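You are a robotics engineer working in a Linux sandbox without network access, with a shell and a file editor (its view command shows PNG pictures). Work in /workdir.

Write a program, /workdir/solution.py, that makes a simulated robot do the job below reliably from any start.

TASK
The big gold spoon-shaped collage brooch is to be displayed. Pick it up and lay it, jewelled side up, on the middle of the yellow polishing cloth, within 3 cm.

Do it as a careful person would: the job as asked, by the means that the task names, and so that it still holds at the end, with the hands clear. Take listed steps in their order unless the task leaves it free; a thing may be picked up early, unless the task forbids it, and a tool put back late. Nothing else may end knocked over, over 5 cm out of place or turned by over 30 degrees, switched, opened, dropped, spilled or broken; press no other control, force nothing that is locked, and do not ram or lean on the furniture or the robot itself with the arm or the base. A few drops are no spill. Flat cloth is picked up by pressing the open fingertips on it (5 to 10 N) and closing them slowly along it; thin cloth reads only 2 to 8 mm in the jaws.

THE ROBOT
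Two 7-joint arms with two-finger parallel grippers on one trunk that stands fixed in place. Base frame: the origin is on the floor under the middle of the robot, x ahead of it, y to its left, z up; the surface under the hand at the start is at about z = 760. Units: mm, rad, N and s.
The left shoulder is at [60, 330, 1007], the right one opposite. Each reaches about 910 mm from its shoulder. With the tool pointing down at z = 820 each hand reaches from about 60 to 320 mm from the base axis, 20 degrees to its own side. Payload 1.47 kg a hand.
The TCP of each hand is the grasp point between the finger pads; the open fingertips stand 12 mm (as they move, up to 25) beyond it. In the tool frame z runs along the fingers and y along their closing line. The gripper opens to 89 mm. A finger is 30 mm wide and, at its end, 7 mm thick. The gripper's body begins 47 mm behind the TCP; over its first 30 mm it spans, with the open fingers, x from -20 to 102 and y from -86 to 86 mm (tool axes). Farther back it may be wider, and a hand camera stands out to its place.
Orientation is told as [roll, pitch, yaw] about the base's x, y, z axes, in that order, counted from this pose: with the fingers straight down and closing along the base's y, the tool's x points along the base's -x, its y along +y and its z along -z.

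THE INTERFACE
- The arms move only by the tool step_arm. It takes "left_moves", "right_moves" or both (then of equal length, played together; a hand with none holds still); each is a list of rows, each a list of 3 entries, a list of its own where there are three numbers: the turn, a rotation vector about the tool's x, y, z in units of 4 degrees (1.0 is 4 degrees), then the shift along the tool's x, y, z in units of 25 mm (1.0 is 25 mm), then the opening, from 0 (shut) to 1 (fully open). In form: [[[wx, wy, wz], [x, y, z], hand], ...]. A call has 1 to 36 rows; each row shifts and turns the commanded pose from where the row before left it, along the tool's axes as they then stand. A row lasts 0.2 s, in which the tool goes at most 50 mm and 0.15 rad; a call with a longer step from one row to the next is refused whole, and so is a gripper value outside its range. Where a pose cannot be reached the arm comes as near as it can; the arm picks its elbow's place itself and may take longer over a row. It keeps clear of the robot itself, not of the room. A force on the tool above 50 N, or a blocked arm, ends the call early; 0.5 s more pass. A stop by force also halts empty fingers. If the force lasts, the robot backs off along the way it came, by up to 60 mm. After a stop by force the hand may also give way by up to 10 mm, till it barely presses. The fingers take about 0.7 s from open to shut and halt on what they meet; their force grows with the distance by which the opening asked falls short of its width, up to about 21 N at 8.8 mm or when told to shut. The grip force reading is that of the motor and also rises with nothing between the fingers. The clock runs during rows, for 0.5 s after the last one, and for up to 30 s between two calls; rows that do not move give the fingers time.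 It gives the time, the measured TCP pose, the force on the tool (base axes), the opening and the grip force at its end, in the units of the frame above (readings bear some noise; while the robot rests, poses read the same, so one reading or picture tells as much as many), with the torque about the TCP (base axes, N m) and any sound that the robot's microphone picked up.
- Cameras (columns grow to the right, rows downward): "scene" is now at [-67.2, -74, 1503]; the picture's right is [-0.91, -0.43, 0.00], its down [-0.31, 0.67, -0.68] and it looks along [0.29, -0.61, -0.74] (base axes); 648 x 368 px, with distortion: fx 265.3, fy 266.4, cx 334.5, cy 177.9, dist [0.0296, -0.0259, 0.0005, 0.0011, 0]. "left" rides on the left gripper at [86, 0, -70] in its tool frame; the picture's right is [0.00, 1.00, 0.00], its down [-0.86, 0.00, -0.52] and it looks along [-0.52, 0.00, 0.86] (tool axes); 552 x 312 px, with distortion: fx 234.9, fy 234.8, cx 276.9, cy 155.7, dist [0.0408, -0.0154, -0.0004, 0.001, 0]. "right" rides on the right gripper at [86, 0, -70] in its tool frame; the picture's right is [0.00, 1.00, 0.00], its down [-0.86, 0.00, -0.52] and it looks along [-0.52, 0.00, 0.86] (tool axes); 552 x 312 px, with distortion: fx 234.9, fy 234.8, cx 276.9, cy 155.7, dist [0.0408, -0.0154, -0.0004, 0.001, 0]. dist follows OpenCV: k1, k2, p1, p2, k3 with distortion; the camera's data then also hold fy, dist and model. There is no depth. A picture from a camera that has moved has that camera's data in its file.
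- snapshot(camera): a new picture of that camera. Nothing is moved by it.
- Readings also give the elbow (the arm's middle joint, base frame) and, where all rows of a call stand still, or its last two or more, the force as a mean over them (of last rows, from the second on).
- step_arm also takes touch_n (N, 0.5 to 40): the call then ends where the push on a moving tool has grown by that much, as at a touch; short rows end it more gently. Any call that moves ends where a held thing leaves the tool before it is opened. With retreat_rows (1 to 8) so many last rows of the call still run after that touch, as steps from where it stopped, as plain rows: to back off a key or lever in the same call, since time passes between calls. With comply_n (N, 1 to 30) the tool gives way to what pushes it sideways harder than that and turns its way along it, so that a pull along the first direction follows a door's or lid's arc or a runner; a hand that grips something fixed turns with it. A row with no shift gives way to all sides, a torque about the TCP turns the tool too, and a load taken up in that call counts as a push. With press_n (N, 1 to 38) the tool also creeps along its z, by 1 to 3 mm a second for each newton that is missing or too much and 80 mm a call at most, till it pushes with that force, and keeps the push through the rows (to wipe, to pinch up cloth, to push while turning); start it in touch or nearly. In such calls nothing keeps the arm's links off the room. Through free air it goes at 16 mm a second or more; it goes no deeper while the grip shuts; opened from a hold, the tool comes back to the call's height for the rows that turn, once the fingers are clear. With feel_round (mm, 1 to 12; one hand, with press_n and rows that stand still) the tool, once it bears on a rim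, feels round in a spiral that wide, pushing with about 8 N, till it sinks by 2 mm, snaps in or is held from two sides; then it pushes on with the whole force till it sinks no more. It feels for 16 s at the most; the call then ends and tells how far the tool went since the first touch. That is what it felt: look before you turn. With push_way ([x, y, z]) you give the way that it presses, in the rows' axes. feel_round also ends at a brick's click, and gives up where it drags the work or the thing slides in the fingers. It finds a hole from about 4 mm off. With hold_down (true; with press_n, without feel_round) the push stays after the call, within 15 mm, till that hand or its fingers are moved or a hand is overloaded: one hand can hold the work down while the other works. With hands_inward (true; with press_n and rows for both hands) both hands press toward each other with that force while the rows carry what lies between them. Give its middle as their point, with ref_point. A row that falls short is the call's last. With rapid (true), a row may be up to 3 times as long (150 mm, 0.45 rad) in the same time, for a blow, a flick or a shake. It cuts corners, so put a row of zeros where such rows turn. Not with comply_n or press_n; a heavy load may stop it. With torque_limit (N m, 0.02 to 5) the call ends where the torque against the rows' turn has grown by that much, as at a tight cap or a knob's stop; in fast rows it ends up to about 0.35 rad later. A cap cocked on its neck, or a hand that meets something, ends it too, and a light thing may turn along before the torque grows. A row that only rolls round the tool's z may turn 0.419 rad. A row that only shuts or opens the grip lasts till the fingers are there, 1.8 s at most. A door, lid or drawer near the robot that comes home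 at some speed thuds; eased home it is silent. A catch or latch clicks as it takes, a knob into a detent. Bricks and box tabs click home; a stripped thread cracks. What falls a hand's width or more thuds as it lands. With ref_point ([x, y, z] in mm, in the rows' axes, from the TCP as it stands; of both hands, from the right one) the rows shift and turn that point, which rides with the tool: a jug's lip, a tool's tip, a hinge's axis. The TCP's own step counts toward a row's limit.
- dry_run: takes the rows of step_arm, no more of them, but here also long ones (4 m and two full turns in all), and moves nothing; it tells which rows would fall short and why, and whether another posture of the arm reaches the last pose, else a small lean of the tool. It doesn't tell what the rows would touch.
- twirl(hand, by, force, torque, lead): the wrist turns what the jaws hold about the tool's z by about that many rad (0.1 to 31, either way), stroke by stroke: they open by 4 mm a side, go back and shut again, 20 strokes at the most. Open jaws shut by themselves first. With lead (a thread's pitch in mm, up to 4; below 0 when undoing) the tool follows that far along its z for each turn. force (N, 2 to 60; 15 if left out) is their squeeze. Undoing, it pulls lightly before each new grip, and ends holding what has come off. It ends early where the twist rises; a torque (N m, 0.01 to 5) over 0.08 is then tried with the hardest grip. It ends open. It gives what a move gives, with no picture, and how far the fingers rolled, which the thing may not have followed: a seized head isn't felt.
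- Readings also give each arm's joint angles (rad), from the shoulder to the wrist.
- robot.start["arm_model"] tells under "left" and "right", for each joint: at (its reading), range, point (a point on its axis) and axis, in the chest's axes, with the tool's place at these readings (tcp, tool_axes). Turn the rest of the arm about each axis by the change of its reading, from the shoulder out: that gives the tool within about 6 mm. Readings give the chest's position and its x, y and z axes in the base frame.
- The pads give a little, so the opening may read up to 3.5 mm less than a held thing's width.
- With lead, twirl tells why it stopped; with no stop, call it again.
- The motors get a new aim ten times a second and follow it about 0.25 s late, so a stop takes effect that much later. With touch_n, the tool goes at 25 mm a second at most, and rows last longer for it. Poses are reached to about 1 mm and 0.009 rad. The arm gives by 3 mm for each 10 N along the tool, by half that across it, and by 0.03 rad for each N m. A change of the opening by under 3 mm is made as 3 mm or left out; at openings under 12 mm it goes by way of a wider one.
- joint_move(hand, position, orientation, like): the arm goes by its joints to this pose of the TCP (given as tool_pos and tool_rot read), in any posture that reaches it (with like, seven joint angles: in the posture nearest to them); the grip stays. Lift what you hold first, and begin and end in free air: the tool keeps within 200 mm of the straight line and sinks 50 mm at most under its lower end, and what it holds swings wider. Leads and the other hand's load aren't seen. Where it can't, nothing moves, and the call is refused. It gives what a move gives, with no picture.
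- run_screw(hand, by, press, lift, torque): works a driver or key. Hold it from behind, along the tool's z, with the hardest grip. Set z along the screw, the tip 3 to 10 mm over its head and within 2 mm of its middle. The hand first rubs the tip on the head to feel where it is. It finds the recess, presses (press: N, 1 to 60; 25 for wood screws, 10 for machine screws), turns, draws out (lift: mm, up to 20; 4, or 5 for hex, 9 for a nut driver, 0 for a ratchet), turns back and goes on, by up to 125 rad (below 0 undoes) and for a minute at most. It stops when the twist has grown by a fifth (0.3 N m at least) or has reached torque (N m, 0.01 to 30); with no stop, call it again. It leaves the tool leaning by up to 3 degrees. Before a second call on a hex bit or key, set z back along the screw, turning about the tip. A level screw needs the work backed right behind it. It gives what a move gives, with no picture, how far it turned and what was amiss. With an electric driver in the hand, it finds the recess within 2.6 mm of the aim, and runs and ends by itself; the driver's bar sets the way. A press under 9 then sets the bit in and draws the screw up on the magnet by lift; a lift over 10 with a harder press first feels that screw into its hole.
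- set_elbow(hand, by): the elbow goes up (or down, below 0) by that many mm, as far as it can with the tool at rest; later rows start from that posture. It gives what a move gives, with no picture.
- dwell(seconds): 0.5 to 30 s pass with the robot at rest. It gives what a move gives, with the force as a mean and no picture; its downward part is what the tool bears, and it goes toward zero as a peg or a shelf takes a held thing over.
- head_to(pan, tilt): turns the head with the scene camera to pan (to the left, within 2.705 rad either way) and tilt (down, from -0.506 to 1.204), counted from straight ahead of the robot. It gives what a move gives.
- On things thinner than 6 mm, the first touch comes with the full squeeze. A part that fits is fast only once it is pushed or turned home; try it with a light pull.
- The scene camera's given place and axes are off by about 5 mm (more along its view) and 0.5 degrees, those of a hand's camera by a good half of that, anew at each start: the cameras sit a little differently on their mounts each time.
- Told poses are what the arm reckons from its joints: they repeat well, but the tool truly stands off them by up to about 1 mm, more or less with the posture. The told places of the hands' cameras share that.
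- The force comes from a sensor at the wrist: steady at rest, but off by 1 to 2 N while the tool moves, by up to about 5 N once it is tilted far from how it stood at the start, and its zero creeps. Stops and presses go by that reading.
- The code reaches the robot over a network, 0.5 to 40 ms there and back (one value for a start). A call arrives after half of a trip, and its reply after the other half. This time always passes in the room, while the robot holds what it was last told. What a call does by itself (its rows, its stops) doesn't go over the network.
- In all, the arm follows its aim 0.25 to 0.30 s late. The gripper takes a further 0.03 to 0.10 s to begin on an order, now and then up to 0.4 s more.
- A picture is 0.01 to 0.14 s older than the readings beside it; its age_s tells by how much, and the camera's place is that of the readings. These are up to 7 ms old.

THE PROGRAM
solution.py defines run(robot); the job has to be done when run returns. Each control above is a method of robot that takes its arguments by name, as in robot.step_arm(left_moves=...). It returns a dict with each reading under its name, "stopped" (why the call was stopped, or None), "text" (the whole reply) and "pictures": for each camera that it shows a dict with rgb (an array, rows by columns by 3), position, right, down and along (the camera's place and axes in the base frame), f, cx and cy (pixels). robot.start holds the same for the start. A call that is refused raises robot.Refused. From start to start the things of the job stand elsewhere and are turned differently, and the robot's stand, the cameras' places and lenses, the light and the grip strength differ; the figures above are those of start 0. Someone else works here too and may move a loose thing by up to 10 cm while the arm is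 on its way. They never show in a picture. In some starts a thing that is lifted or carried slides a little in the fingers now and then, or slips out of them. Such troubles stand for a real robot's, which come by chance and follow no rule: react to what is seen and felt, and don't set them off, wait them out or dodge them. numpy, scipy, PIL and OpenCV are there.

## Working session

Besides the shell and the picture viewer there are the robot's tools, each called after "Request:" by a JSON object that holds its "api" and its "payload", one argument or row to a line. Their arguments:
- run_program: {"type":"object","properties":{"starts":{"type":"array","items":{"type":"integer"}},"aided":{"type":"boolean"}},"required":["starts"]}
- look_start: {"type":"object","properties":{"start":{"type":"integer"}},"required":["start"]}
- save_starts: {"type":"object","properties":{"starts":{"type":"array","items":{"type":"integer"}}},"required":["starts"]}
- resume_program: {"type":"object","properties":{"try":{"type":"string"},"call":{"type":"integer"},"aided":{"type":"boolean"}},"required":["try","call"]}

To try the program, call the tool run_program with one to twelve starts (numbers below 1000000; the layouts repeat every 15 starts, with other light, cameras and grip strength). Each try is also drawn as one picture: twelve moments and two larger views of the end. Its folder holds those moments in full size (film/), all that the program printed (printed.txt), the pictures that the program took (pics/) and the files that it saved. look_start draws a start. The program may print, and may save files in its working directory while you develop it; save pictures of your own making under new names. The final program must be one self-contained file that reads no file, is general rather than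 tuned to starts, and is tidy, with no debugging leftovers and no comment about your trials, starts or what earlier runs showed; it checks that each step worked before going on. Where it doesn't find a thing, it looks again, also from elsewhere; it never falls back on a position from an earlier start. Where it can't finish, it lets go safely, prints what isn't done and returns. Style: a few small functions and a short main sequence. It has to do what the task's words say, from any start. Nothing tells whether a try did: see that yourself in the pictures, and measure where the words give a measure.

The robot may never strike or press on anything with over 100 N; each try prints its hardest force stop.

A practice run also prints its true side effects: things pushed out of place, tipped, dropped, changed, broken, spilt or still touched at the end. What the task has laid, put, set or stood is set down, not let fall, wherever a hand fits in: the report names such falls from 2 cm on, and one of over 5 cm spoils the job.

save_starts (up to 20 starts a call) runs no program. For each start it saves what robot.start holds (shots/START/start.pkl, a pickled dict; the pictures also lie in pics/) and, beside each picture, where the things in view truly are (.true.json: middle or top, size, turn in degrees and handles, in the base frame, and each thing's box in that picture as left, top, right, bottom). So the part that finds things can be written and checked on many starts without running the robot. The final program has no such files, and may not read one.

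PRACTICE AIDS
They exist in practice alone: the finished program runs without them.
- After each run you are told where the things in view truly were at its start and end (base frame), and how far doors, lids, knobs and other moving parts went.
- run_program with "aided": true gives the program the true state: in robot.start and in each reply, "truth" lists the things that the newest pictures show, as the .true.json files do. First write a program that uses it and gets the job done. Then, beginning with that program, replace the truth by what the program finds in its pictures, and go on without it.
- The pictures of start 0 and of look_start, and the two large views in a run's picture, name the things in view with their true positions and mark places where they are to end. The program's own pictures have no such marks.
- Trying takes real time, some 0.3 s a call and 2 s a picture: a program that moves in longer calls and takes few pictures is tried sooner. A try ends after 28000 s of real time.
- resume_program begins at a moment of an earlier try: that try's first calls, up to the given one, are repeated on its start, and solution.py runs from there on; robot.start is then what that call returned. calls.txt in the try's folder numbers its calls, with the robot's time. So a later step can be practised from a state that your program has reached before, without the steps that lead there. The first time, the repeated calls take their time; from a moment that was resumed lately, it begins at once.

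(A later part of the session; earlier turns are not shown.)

View /workdir/dev/m0.png

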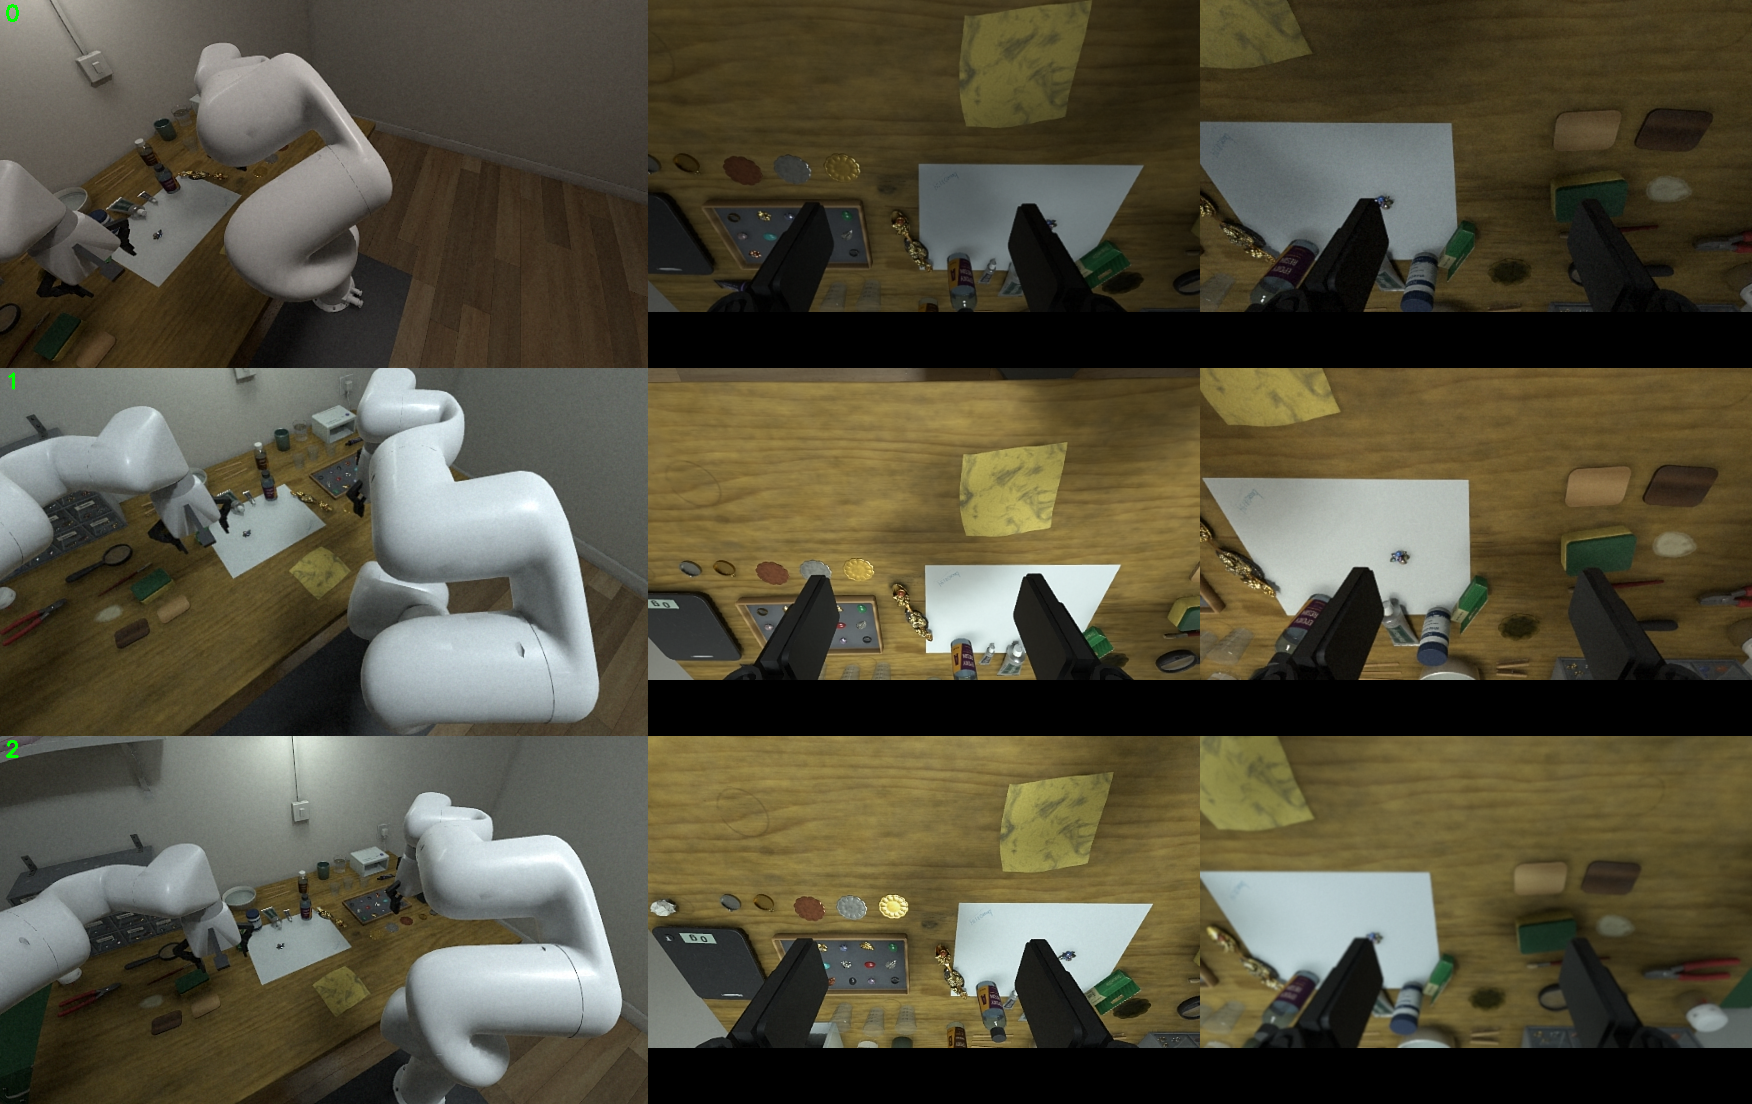

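View /workdir/dev/m1.png

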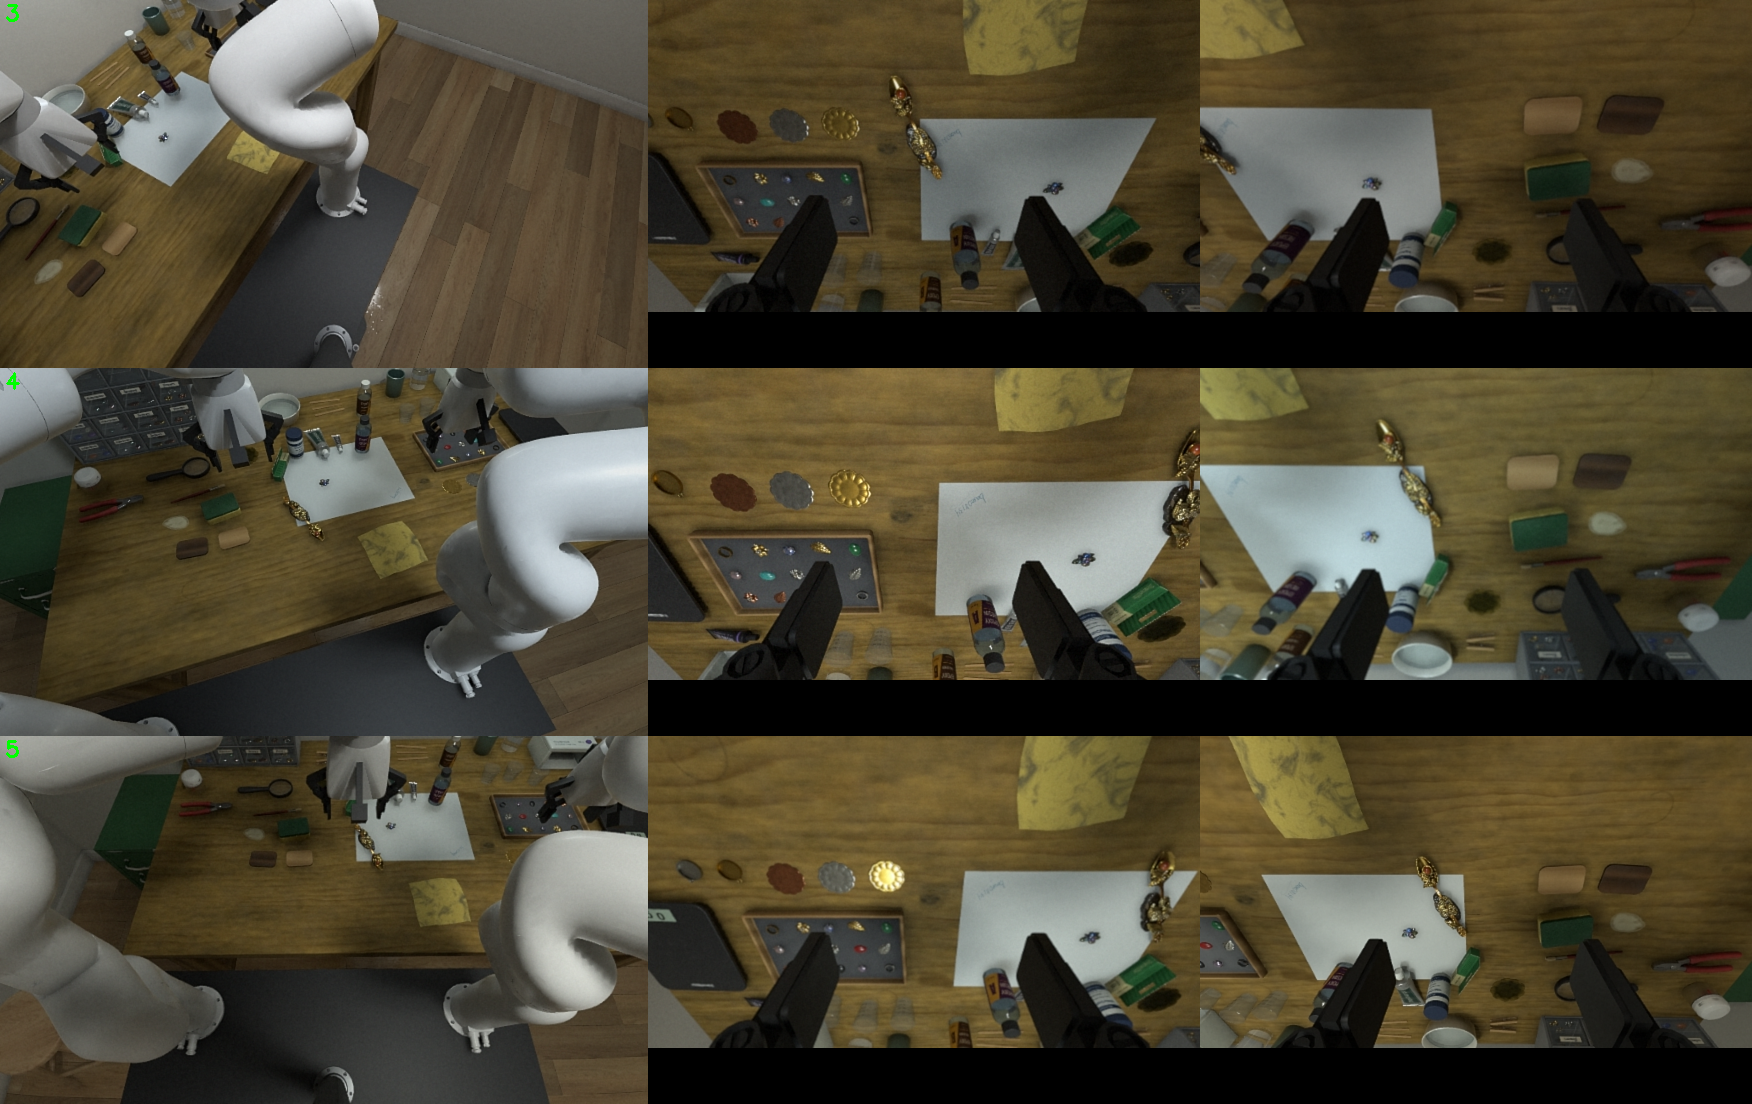

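View /workdir/dev/m2.png

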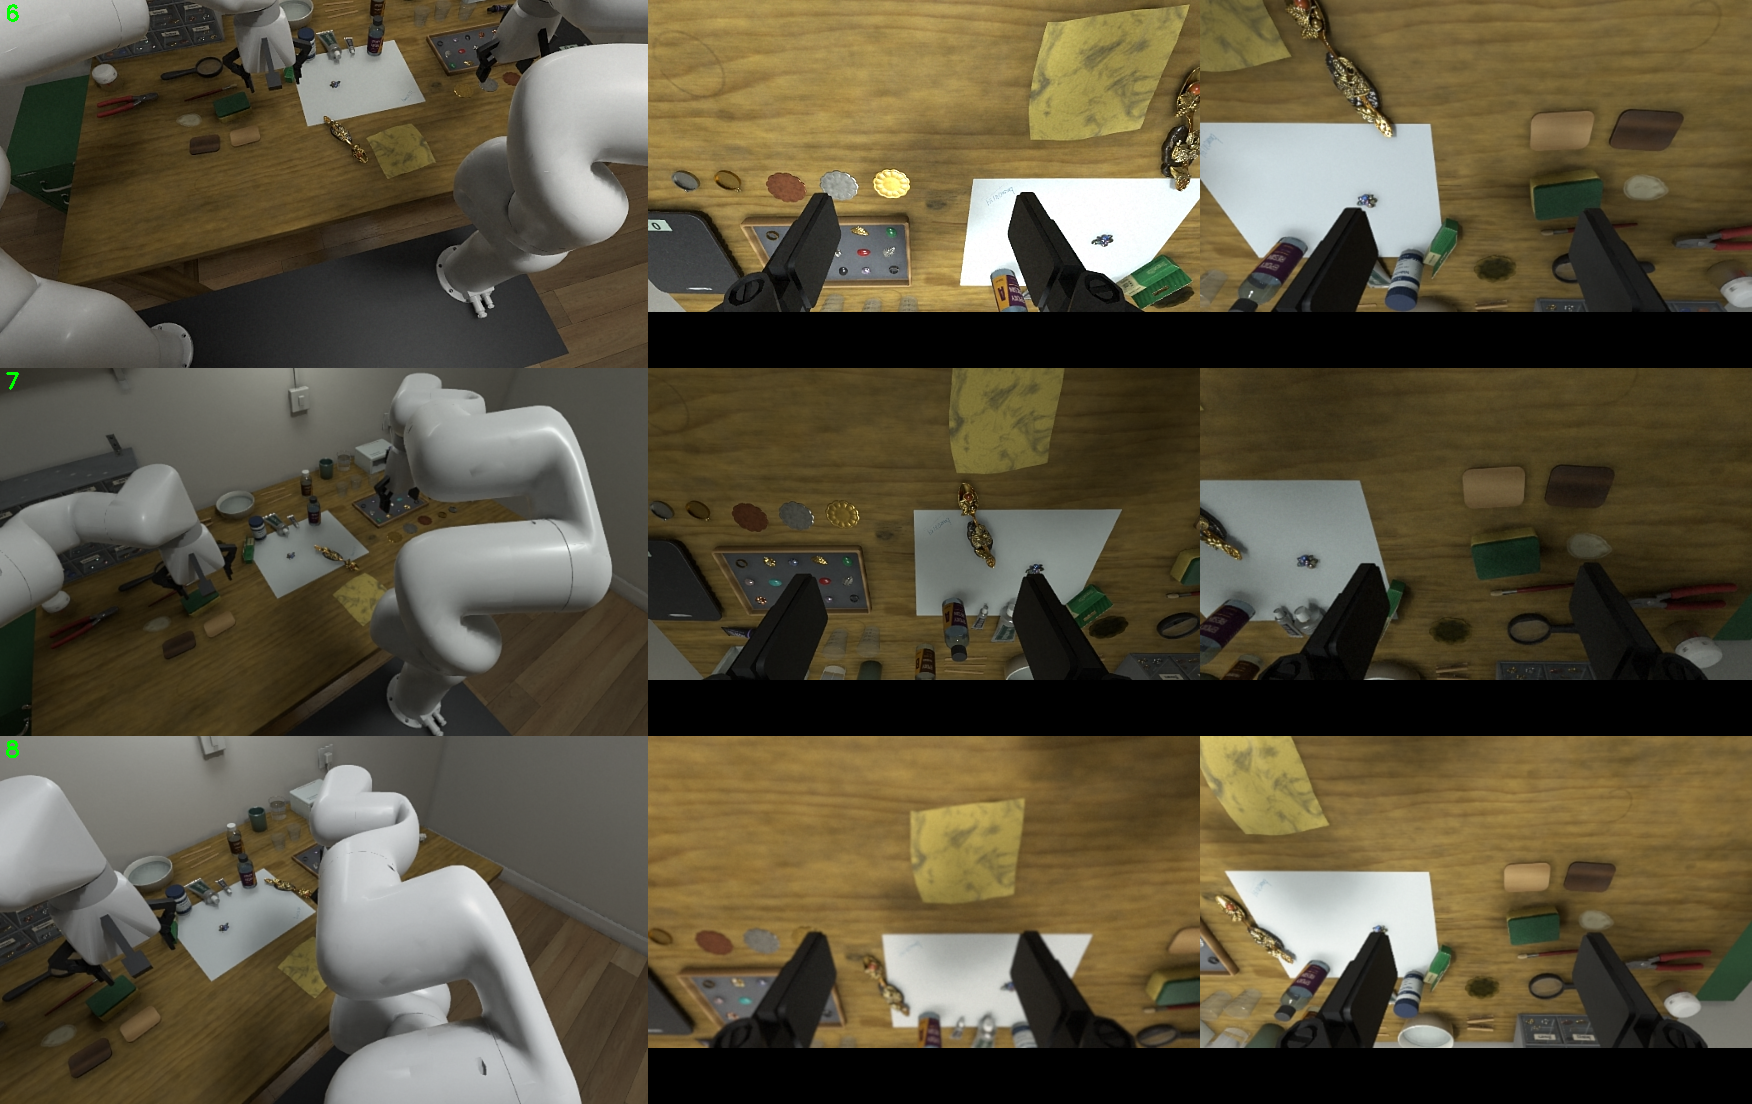

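View /workdir/dev/m3.png

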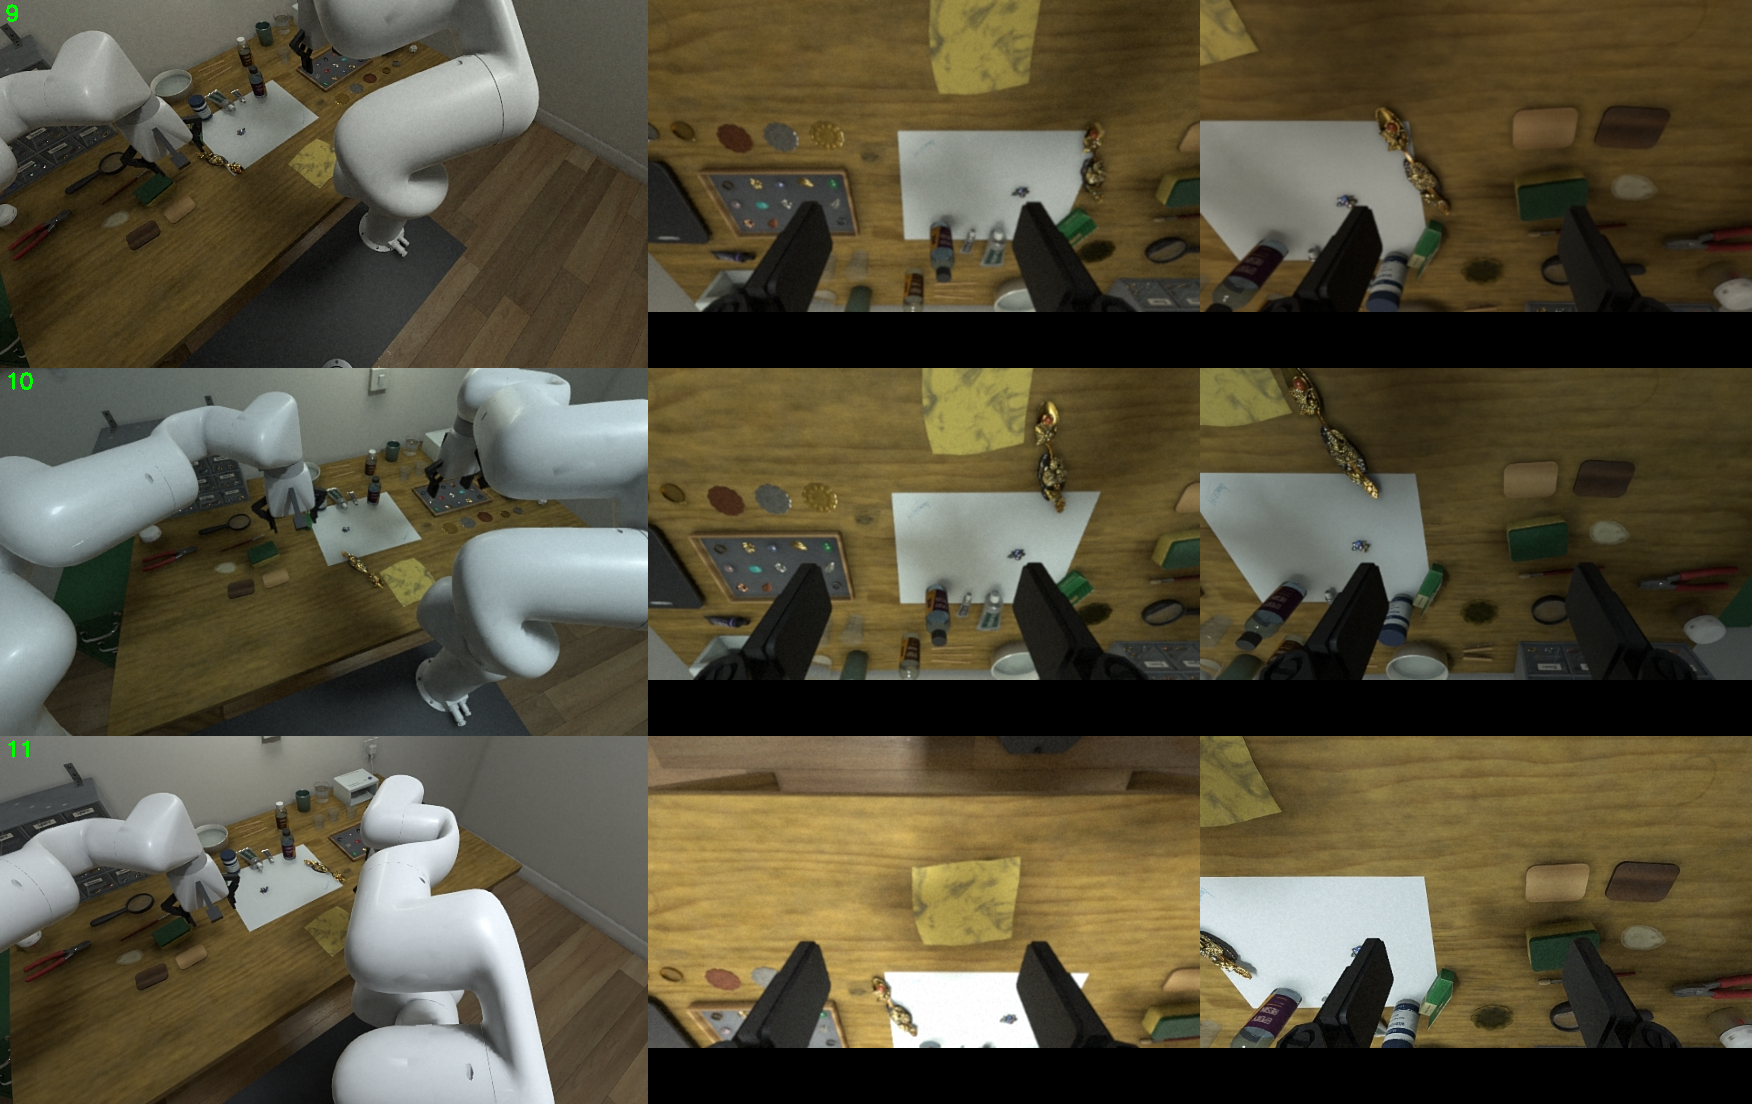

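View /workdir/dev/m4.png

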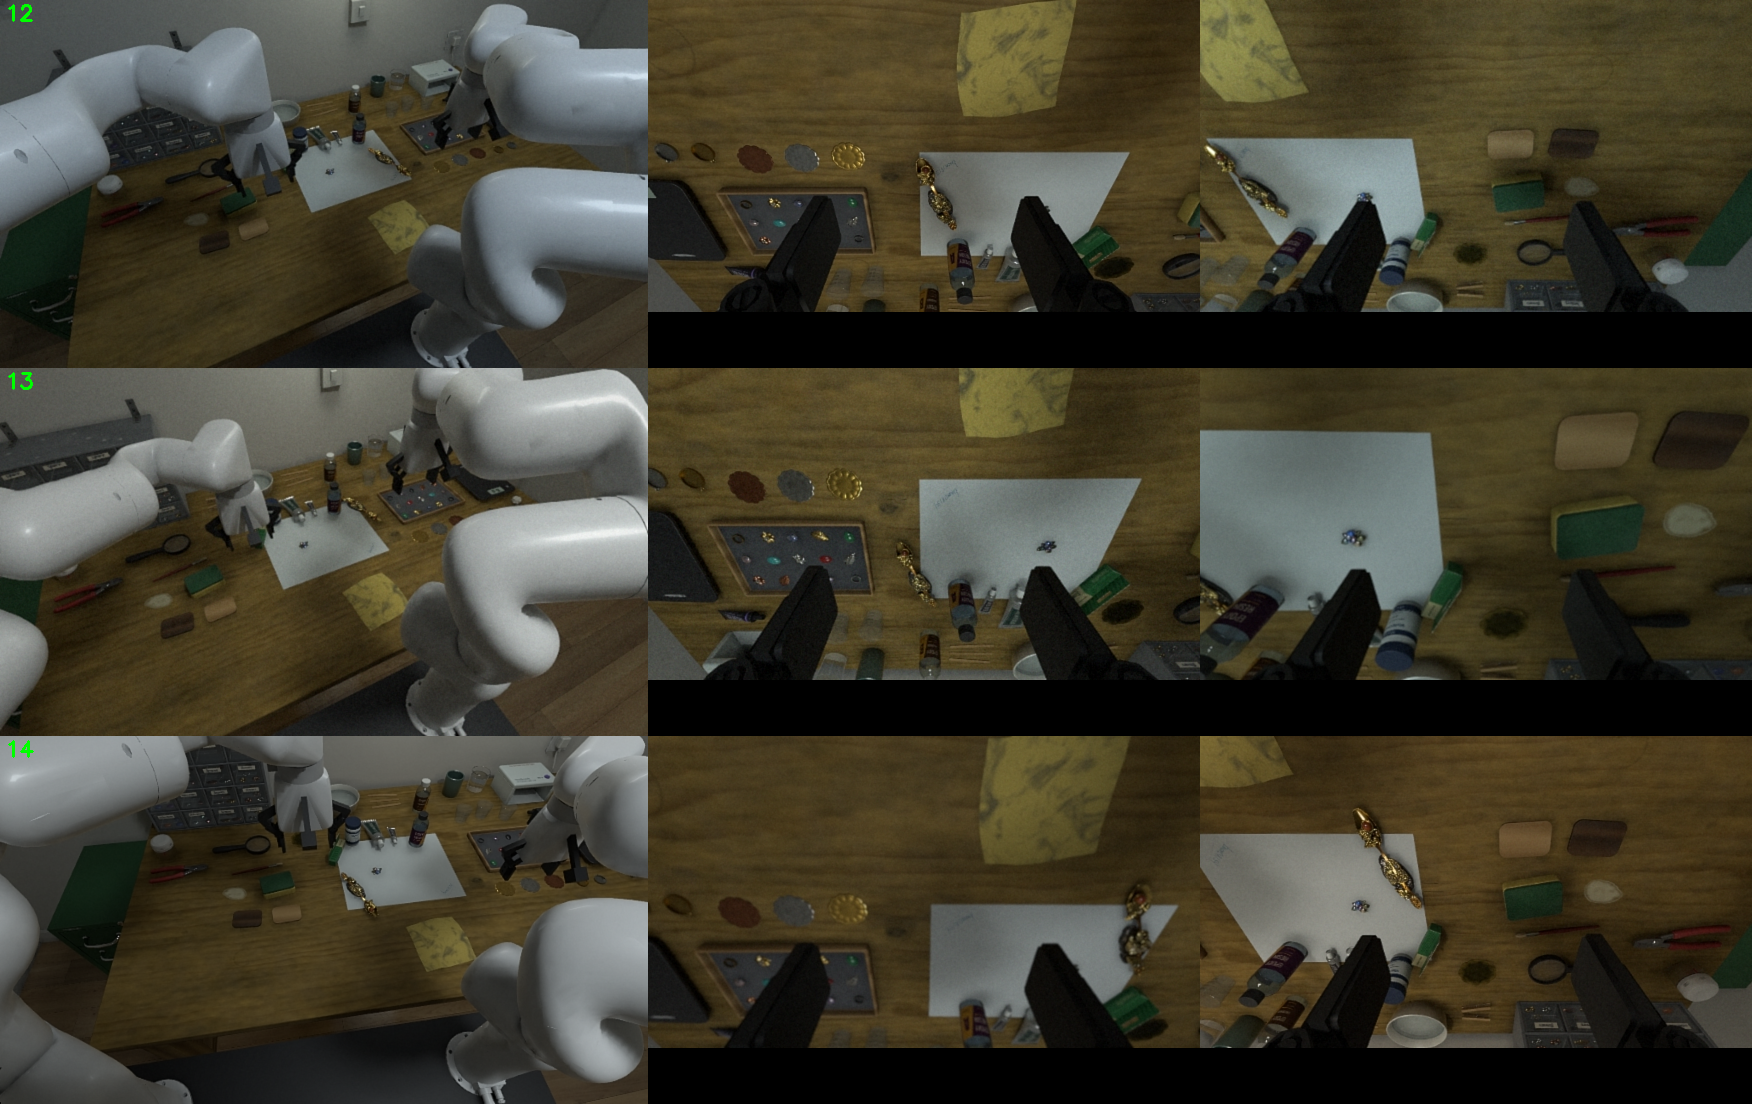

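```bash
cd /workdir; cat > dev/base.py <<'E'
import numpy as np, cv2, pickle
from scipy.spatial.transform import Rotation as Rot
DOWN = np.diag([-1.0, 1.0, -1.0])
def frame(rpy): return Rot.from_euler('xyz', rpy).as_matrix() @ DOWN
def rows_to(p0,R0,p1,R1,grip,step=40.,turn=0.13):
    rv=Rot.from_matrix(R0.T@R1).as_rotvec(); d=np.asarray(p1,float)-p0
    n=int(max(1,np.ceil(np.linalg.norm(d)/step),np.ceil(np.linalg.norm(rv)/turn)))
    rows=[];R=R0
    for i in range(n):
        rows.append([list(map(float,rv/n/np.radians(4))),list(map(float,R.T@d/n/25)),float(grip)])
        R=R@Rot.from_rotvec(rv/n).as_matrix()
    return rows
class Arm:
    def __init__(s,robot): s.r=robot; s.last=robot.start
    def pose(s,h): return np.array(s.last[h+'_tool_pos'],float),frame(s.last[h+'_tool_rot'])
    def go(s,h,p,rpy,grip=1.0,step=40.,**k):
        p0,R0=s.pose(h); rows=rows_to(p0,R0,p,frame(rpy),grip,step)
        for i in range(0,len(rows),36):
            s.last=s.r.step_arm(**{h+'_moves':rows[i:i+36]},**k)
        print('go',h,np.round(p),np.round(rpy,2),'->',s.last[h+'_tool_pos'],s.last[h+'_tool_rot'],s.last['stopped'],list(s.last.get('pictures',{})),s.last['time_s'])
        return s.last
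def thing(rep,name):
    for t in rep['truth'] if isinstance(rep['truth'],list) else rep['truth']['things']:
        if t['name']==name: return t
E
cat dev/base.py > solution.py; cat >> solution.py <<'E'
def run(robot):
    a=Arm(robot); print(str(robot.start['truth'])[:500])
    b=np.array(thing(robot.start,'spoon brooch')['centre'])
    r=a.go('left',[400,200,1050],[0,0,0])
    print(r['text']); print(r.keys())
    for dx,z,pitch in [(30,960,0),(30,880,0),(-10,830,0),(20,830,0),(60,850,0.3),(90,830,0.5)]:
        r=a.go('right',[b[0]+dx,b[1],z],[0,pitch,0.35])
        s=robot.snapshot(camera='right')
    print(s['text'],s.keys())
    a.go('right',[b[0],b[1],900],[0,0,0.35])
    for yaw in (0.35+1.57,0.35-1.57):
        r=a.go('right',[b[0],b[1],830],[0,0,yaw])
        s=robot.snapshot(camera='right')
        print(r['text'])
    a.go('right',[b[0],b[1],900],[0,0,0.0])
    robot.head_to(pan=-0.5,tilt=0.9)
    for g in (1.0,0.75,0.6,0.3,0):
        a.go('right',[b[0],b[1],900],[0,0,0.0],g)
        robot.snapshot(camera='right')
        robot.snapshot(camera='left')
E
```

```text
(no output)
```

Request:
{"api": "run_program", "payload": {
  "starts": [7],
  "aided": true
}}

```text
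start 7: the program ran to its end; ended at 33 s after 35 calls; force stops 0; side effects: none; picture: runs/002_start7/film.png
truly, at the start (base frame, mm): spoon brooch middle [525.0, -415.0, 770.0], turned -90.0 degrees; polishing cloth middle [350.0, -401.0, 761.0], its own corners [[272.0, -337.0, 761.0], [286.0, -475.0, 761.0], [424.0, -460.0, 761.0], [409.0, -322.0, 761.0]], 94% lying open; wood blank middle [500.0, 0.0, 763.0], turned -87.0 degrees; sponge middle [600.0, 20.0, 776.0]; wood blank middle [500.0, 110.0, 763.0], turned -94.0 degrees; cement box flap middle [670.0, -154.0, 772.0], turned to -0.0 degrees (shut 0.0, open 150.0); glue brush middle [685.0, 80.0, 765.0], turned -82.0 degrees; brooch base middle [500.0, -655.0, 761.0], turned -90.0 degrees; cement box middle [717.0, -178.0, 784.0], turned -27.0 degrees; crystal cluster middle [624.0, -290.0, 765.0], turned -90.0 degrees; brooch base middle [503.0, -735.0, 761.0], turned -77.0 degrees; cabochon middle [601.0, -662.0, 768.0], turned -162.0 degrees; epoxy resin bottle cap middle [731.0, -448.0, 871.0], turned -88.0 degrees; glue jar lid middle [770.0, -237.0, 838.0], turned -52.0 degrees; scalloped plaque middle [807.0, -76.0, 762.0], turned -90.0 degrees; magnifying glass middle [790.0, 130.0, 769.0], turned -86.0 degrees
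truly, at the end (base frame, mm): spoon brooch middle [525.0, -415.0, 770.0], turned -90.0 degrees; polishing cloth middle [350.0, -401.0, 761.0], its own corners [[272.0, -337.0, 761.0], [286.0, -475.0, 761.0], [424.0, -460.0, 761.0], [409.0, -322.0, 761.0]], 94% lying open; paper sheet middle [630.0, -352.0, 760.0], its own corners [[491.0, -174.0, 760.0], [491.0, -530.0, 760.0], [770.0, -530.0, 760.0], [770.0, -174.0, 760.0]], 100% lying open; crystal cluster middle [624.0, -290.0, 765.0], turned -90.0 degrees; epoxy resin bottle cap middle [731.0, -448.0, 871.0], turned -88.0 degrees; craft glue tube cap middle [724.0, -323.0, 782.0], turned -87.0 degrees; bead glue tube cap middle [736.0, -376.0, 770.0], turned -96.0 degrees; brooch base middle [500.0, -655.0, 761.0], turned -90.0 degrees; bead glue tube middle [777.0, -380.0, 766.0], turned -96.0 degrees; cabochon middle [601.0, -662.0, 768.0], turned -162.0 degrees; craft glue tube middle [795.0, -318.0, 771.0], turned -87.0 degrees; glue jar lid middle [770.0, -237.0, 838.0], turned -52.0 degrees; metal leaf middle [652.0, -670.0, 767.0], turned 143.0 degrees; wood blank middle [500.0, 110.0, 763.0], turned -94.0 degrees; white glue jar middle [770.0, -237.0, 801.0], turned -52.0 degrees; cement box flap middle [670.0, -154.0, 772.0], turned to -0.0 degrees (shut 0.0, open 150.0)
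truly, parts that move: cement box flap turns from 0 (shut) to 150 (open) degrees: -0 at the start, -0 to -0 on the way, -0 at the end
  0.   1.92] -> [524.9, -415.5, 830.1] [0.002, -0.005, 1.92] None [] 17.4
time_s: 17.4
left_tool_pos: [399.8, 200.2, 1050.3]
left_tool_rot: [0.0, 0.0, -0.002]
left_wrist_force: [0.1, 0.1, 0.1]
left_moment: [-0.01, 0.01, -0.01]
left_opening: 88.9
left_grip_force: 0.0
left_joint angles: [0.405, -0.393, -0.033, 2.189, -0.012, 1.346, -2.765]
left_elbow: [1.9, 357.0, 1298.0]
right_tool_pos: [524.9, -415.5, 830.1]
right_tool_rot: [0.002, -0.005, 1.92]
right_wrist_force: [0.1, -0.1, -0.2]
right_moment: [0.02, 0.02, 0.01]
right_opening: 88.9
right_grip_force: 0.0
right_joint angles: [-1.089, 0.351, 0.932, 2.192, -0.396, 0.78, 1.325]
right_elbow: [157.9, -426.0, 1270.9]
right joints allow a turn about the tool's z of: [1.92, -4.887]
chest position: [-0.1, -0.0, 1006.9]
chest axes: [[1.0, 0.0, 0.0], [0.0, 1.0, 0.0], [0.0, 0.0, 1.0]]
head pan, tilt: [-0.569, 0.796]
go right [ 525. -415.  830.] [ 0.    0.   -1.22] -> [524.3, -415.6, 829.5] [0.002, -0.003, -0.958] None [] 23.6
time_s: 23.6
left_tool_pos: [399.8, 200.1, 1050.3]
left_tool_rot: [0.0, 0.0, -0.002]
left_wrist_force: [0.0, 0.1, 0.2]
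left_moment: [-0.01, 0.0, 0.0]
left_opening: 88.9
left_grip_force: 0.1
left_joint angles: [0.405, -0.393, -0.033, 2.187, -0.012, 1.346, -2.765]
left_elbow: [1.9, 357.0, 1298.0]
right_tool_pos: [524.3, -415.6, 829.5]
right_tool_rot: [0.002, -0.003, -0.958]
right_wrist_force: [0.0, -0.1, 0.1]
right_moment: [0.01, 0.01, 0.0]
right_opening: 88.9
right_grip_force: 0.1
right_joint angles: [1.04, 1.689, -1.81, 2.096, 1.557, 1.834, 3.058]
right_elbow: [252.0, -103.0, 985.1]
right hand out of reach, approached as far as the arm can: row 24 (row 24: joint 7 at its end (1 is at the shoulder); short by 0.0 mm and 0.105 rad)
right joints allow a turn about the tool's z of: [0.0, -6.109]
chest position: [-0.1, -0.0, 1006.9]
chest axes: [[1.0, 0.0, 0.0], [0.0, 1.0, 0.0], [0.0, 0.0, 1.0]]
head pan, tilt: [-0.569, 0.796]
go right [ 525. -415.  900.] [0. 0. 0.] -> [525.9, -414.3, 900.2] [0.0, 0.0, -0.003] None [] 26.6
go right [ 525. -415.  900.] [0. 0. 0.] -> [524.4, -414.7, 900.1] [0.0, 0.0, 0.005] None [] 28.4
go right [ 525. -415.  900.] [0. 0. 0.] -> [525.0, -415.0, 900.2] [0.0, 0.0, -0.003] None [] 29.7
go right [ 525. -415.  900.] [0. 0. 0.] -> [525.0, -415.0, 900.2] [0.0, 0.0, -0.003] None [] 30.5
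go right [ 525. -415.  900.] [0. 0. 0.] -> [525.0, -415.0, 900.2] [0.0, 0.0, 0.005] None [] 31.9
go right [ 525. -415.  900.] [0. 0. 0.] -> [525.1, -415.2, 898.9] [0.0, 0.0, -0.003] None [] 33.2
```

```bash
cd /workdir; ls runs/002_start7 runs/002_start7/pics runs/002_start7/film; head -c 4500 runs/002_start7/printed.txt; cat runs/002_start7/calls.txt | cut -c1-150 | head -20
python3 -c "
import cv2,glob,numpy as np
f=sorted(glob.glob('runs/002_start7/pics/*right.png'))
print(f)
ims=[cv2.resize(cv2.imread(x),None,fx=1.5,fy=1.5,interpolation=cv2.INTER_CUBIC) for x in f if '000' not in x][:8]
ims=[(255*(i/255.)**0.7).astype(np.uint8) for i in ims]
cv2.imwrite('dev/v.png',np.vstack([np.hstack(ims[i:i+2]) for i in range(0,8,2)]))
"
```

```text
runs/002_start7:
calls.txt
film
film.png
pics
printed.txt
solution.py

runs/002_start7/film:
00_0s.png
01_0s.png
02_6s.png
03_6s.png
04_13s.png
05_13s.png
06_24s.png
07_24s.png
08_30s.png
09_30s.png
10_33s.png
11_33s.png

runs/002_start7/pics:
000_left.json
000_left.png
000_right.json
000_right.png
000_scene.json
000_scene.png
003_right.json
003_right.png
006_right.json
006_right.png
008_right.json
008_right.png
010_right.json
010_right.png
012_right.json
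012_right.png
014_right.json
014_right.png
018_right.json
018_right.png
021_right.json
021_right.png
025_right.json
025_right.png
026_left.json
026_left.png
029_right.json
029_right.png
030_left.json
030_left.png
032_right.json
032_right.png
033_left.json
033_left.png
035_right.json
035_right.png
036_left.json
036_left.png
038_right.json
038_right.png
039_left.json
039_left.png
[{'name': 'spoon brooch', 'centre': [525.0, -415.0, 770.0], 'size': [82.0, 175.0, 20.0], 'yaw': -90.0, 'tilt': 0, 'foot_top_z': [760.0, 780.0]}, {'name': 'polishing cloth', 'centre': [350.0, -401.0, 761.0], 'corners': [[424.0, -460.0, 761.0], [409.0, -322.0, 761.0], [272.0, -337.0, 761.0], [286.0, -475.0, 761.0]], 'top_z': 765.0, 'own_corners': [[272.0, -337.0, 761.0], [286.0, -475.0, 761.0], [424.0, -460.0, 761.0], [409.0, -322.0, 761.0]], 'lies_open': 0.94}, {'name': 'wood blank', 'centre': [5
go left [ 400  200 1050] [0 0 0] -> [399.5, 200.7, 1050.3] [-0.002, -0.002, 0.0] None [] 1.9
time_s: 1.9
left_tool_pos: [399.5, 200.7, 1050.3]
left_tool_rot: [-0.002, -0.002, 0.0]
left_wrist_force: [0.1, 0.1, 0.2]
left_moment: [-0.01, 0.0, 0.0]
left_opening: 88.9
left_grip_force: 0.0
left_joint angles: [0.403, -0.394, -0.033, 2.19, -0.012, 1.346, -2.766]
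left_elbow: [1.0, 357.1, 1298.0]
right_tool_pos: [383.8, -513.0, 1058.7]
right_tool_rot: [-0.002, 0.0, 0.0]
right_wrist_force: [-0.1, 0.0, 0.0]
right_moment: [0.01, 0.0, 0.0]
right_opening: 88.9
right_grip_force: 0.0
right_joint angles: [-1.114, -0.422, 0.487, 2.136, 0.194, 1.386, 2.442]
right_elbow: [48.0, -249.1, 1292.8]
left joints allow a turn about the tool's z of: [0.349, -6.283]
chest position: [-0.1, -0.0, 1006.9]
chest axes: [[1.0, 0.0001, 0.0], [-0.0001, 1.0, 0.0], [0.0, 0.0, 1.0]]
head pan, tilt: [-0.569, 0.796]
dict_keys(['stopped', 'text', 'time_s', 'left_tool_pos', 'left_tool_rot', 'left_wrist_force', 'left_moment', 'left_opening', 'left_grip_force', 'left_joint angles', 'left_elbow', 'right_tool_pos', 'right_tool_rot', 'right_wrist_force', 'right_moment', 'right_opening', 'right_grip_force', 'right_joint angles', 'right_elbow', "left joints allow a turn about the tool's z of", 'chest position', 'chest axes', 'head pan, tilt', 'truth', 'pictures'])
go right [ 555. -415.  960.] [0.   0.   0.35] -> [554.7, -416.0, 960.7] [0.002, -0.002, 0.347] None [] 4.5
go right [ 555. -415.  880.] [0.   0.   0.35] -> [555.9, -414.4, 880.3] [-0.002, 0.009, 0.354] None [] 6.5
go right [ 515. -415.  830.] [0.   0.   0.35] -> [514.9, -414.6, 829.7] [-0.004, -0.005, 0.354] None [] 7.5
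go right [ 545. -415.  830.] [0.   0.   0.35] -> [544.4, -415.0, 828.8] [0.005, 0.002, 0.345] None [] 8.2
go right [ 585. -415.  850.] [0.   0.3  0.35] -> [584.7, -415.9, 850.9] [0.0, 0.295, 0.353] None [] 10.2
go right [ 615. -415.  830.] [0.   0.5  0.35] -> [615.7, -416.4, 831.1] [-0.005, 0.496, 0.346] None [] 11.2
taken dict_keys(['stopped', 'text', 'taken', 'truth', 'pictures'])
go right [ 525. -415.  900.] [0.   0.   0.35] -> [524.9, -413.0, 899.1] [0.003, 0.003, 0.351] None [] 13.4
go right [ 525. -415.  830.] [0.   0.   1.92] -> [524.9, -415.5, 830.1] [0.002, -0.005, 1.92] None [] 17.4
time_s: 17.4
left_tool_pos: [399.8, 200.2, 1050.3]
left_tool_rot: [0.0, 0.0, -0.002]
left_wrist_force: [0.1, 0.1, 0.1]
left_moment: [-0.01, 0.01, -0.01]
left_opening: 88.9
left_grip_force: 0.0
left_joint angles: [0.405, -0.393, -0.033, 2.189, -0.012, 1.346, -2.765]
left_elbow: [1.9, 357.0, 1298.0]
right_tool_pos: [524.9, -415.5, 830.1]
right_tool_rot: [0.002, -0.005, 1.92]
right_wrist_force: [0.1, -0.1, -0.2]
right_moment: [0.02, 0.02, 0.01]
right_opening: 88.9
right_grip_force: 0.0
right_joint angles: [-1.089, 0.351, 0.932, 2.192, -0.396, 0.78, 1.325]
right_elbow: [157.9, -426.0, 1270.9]
right joints allow a turn about the tool's z of: [1.92, -4.887]
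chest position: [-0.1, -0.0, 1006.9]
chest axes: [[1.0, 0.0, 0.0], [0.0, 1.0, 0.0], [0.0, 0.0, 1.0]]
head pan, tilt: [-0.569, 0.796]
go right [ 525. -415.  830.] [ 0.    0.   -1.22] -> [524.3, -415.6, 829.5] [0.002, -0.003, -0.958] None [] 23.6
time_s: 23.6
left_tool_pos: [399.8, 200.1, 1050.3]
left_tool_rot: [0.0, 0.0, -0.002]
left_wrist_force: [0.0, 0.1, 0.2]
left_moment: [-0.01, 0.0, 0.0]
left_opening: 88.9
left_grip_force: 0.1
left_joint angles: [0.405, -0.393, -0.033, 2.187, -0.012, 1.346, -2.765]
left_elbow: [1.9, 357.0, 1298.0]
right_tool_pos: [524.3, -415.6, 829.5]
right_tool_rot: [0.002, -0.003, -0.958]
right_wrist_force: [0.0, -0.1, 0.1]
right_moment: [0.01, 0.01, 0.0]
right_opening: 88.9
right_grip_force: 0.1
right_joint angles: [1.04, 1.689, -1.81, 2.096, 1.557, 1.834, 3.058]
right_elbow: [252.0, -103.0, 985.1]
right hand out of reach, approached as far as the arm can: row 24 (row 24: joint 7 at its end (1 is at the shoulder); short by 0.0 mm and 0.105 rad)
right joints allow a turn about the tool's z of: [0.0, -6.109]
chest position: [-0.1, -0.0, 1006.9]1 1.9 s step_arm
2 4.5 s step_arm
3 4.5 s snapshot
4 6.5 s step_arm
5 6.5 s snapshot
6 7.5 s step_arm
7 7.5 s snapshot
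8 8.2 s step_arm
9 8.3 s snapshot
10 10.2 s step_arm
11 10.2 s snapshot
12 11.2 s step_arm
13 11.2 s snapshot
14 13.4 s step_arm
15 17.4 s step_arm
16 17.4 s snapshot
17 23.6 s step_arm
18 23.6 s snapshot
19 26.6 s step_arm
20 27.6 s head_to
['runs/002_start7/pics/000_right.png', 'runs/002_start7/pics/003_right.png', 'runs/002_start7/pics/006_right.png', 'runs/002_start7/pics/008_right.png', 'runs/002_start7/pics/010_right.png', 'runs/002_start7/pics/012_right.png', 'runs/002_start7/pics/014_right.png', 'runs/002_start7/pics/018_right.png', 'runs/002_start7/pics/021_right.png', 'runs/002_start7/pics/025_right.png', 'runs/002_start7/pics/029_right.png', 'runs/002_start7/pics/032_right.png', 'runs/002_start7/pics/035_right.png', 'runs/002_start7/pics/038_right.png']
```

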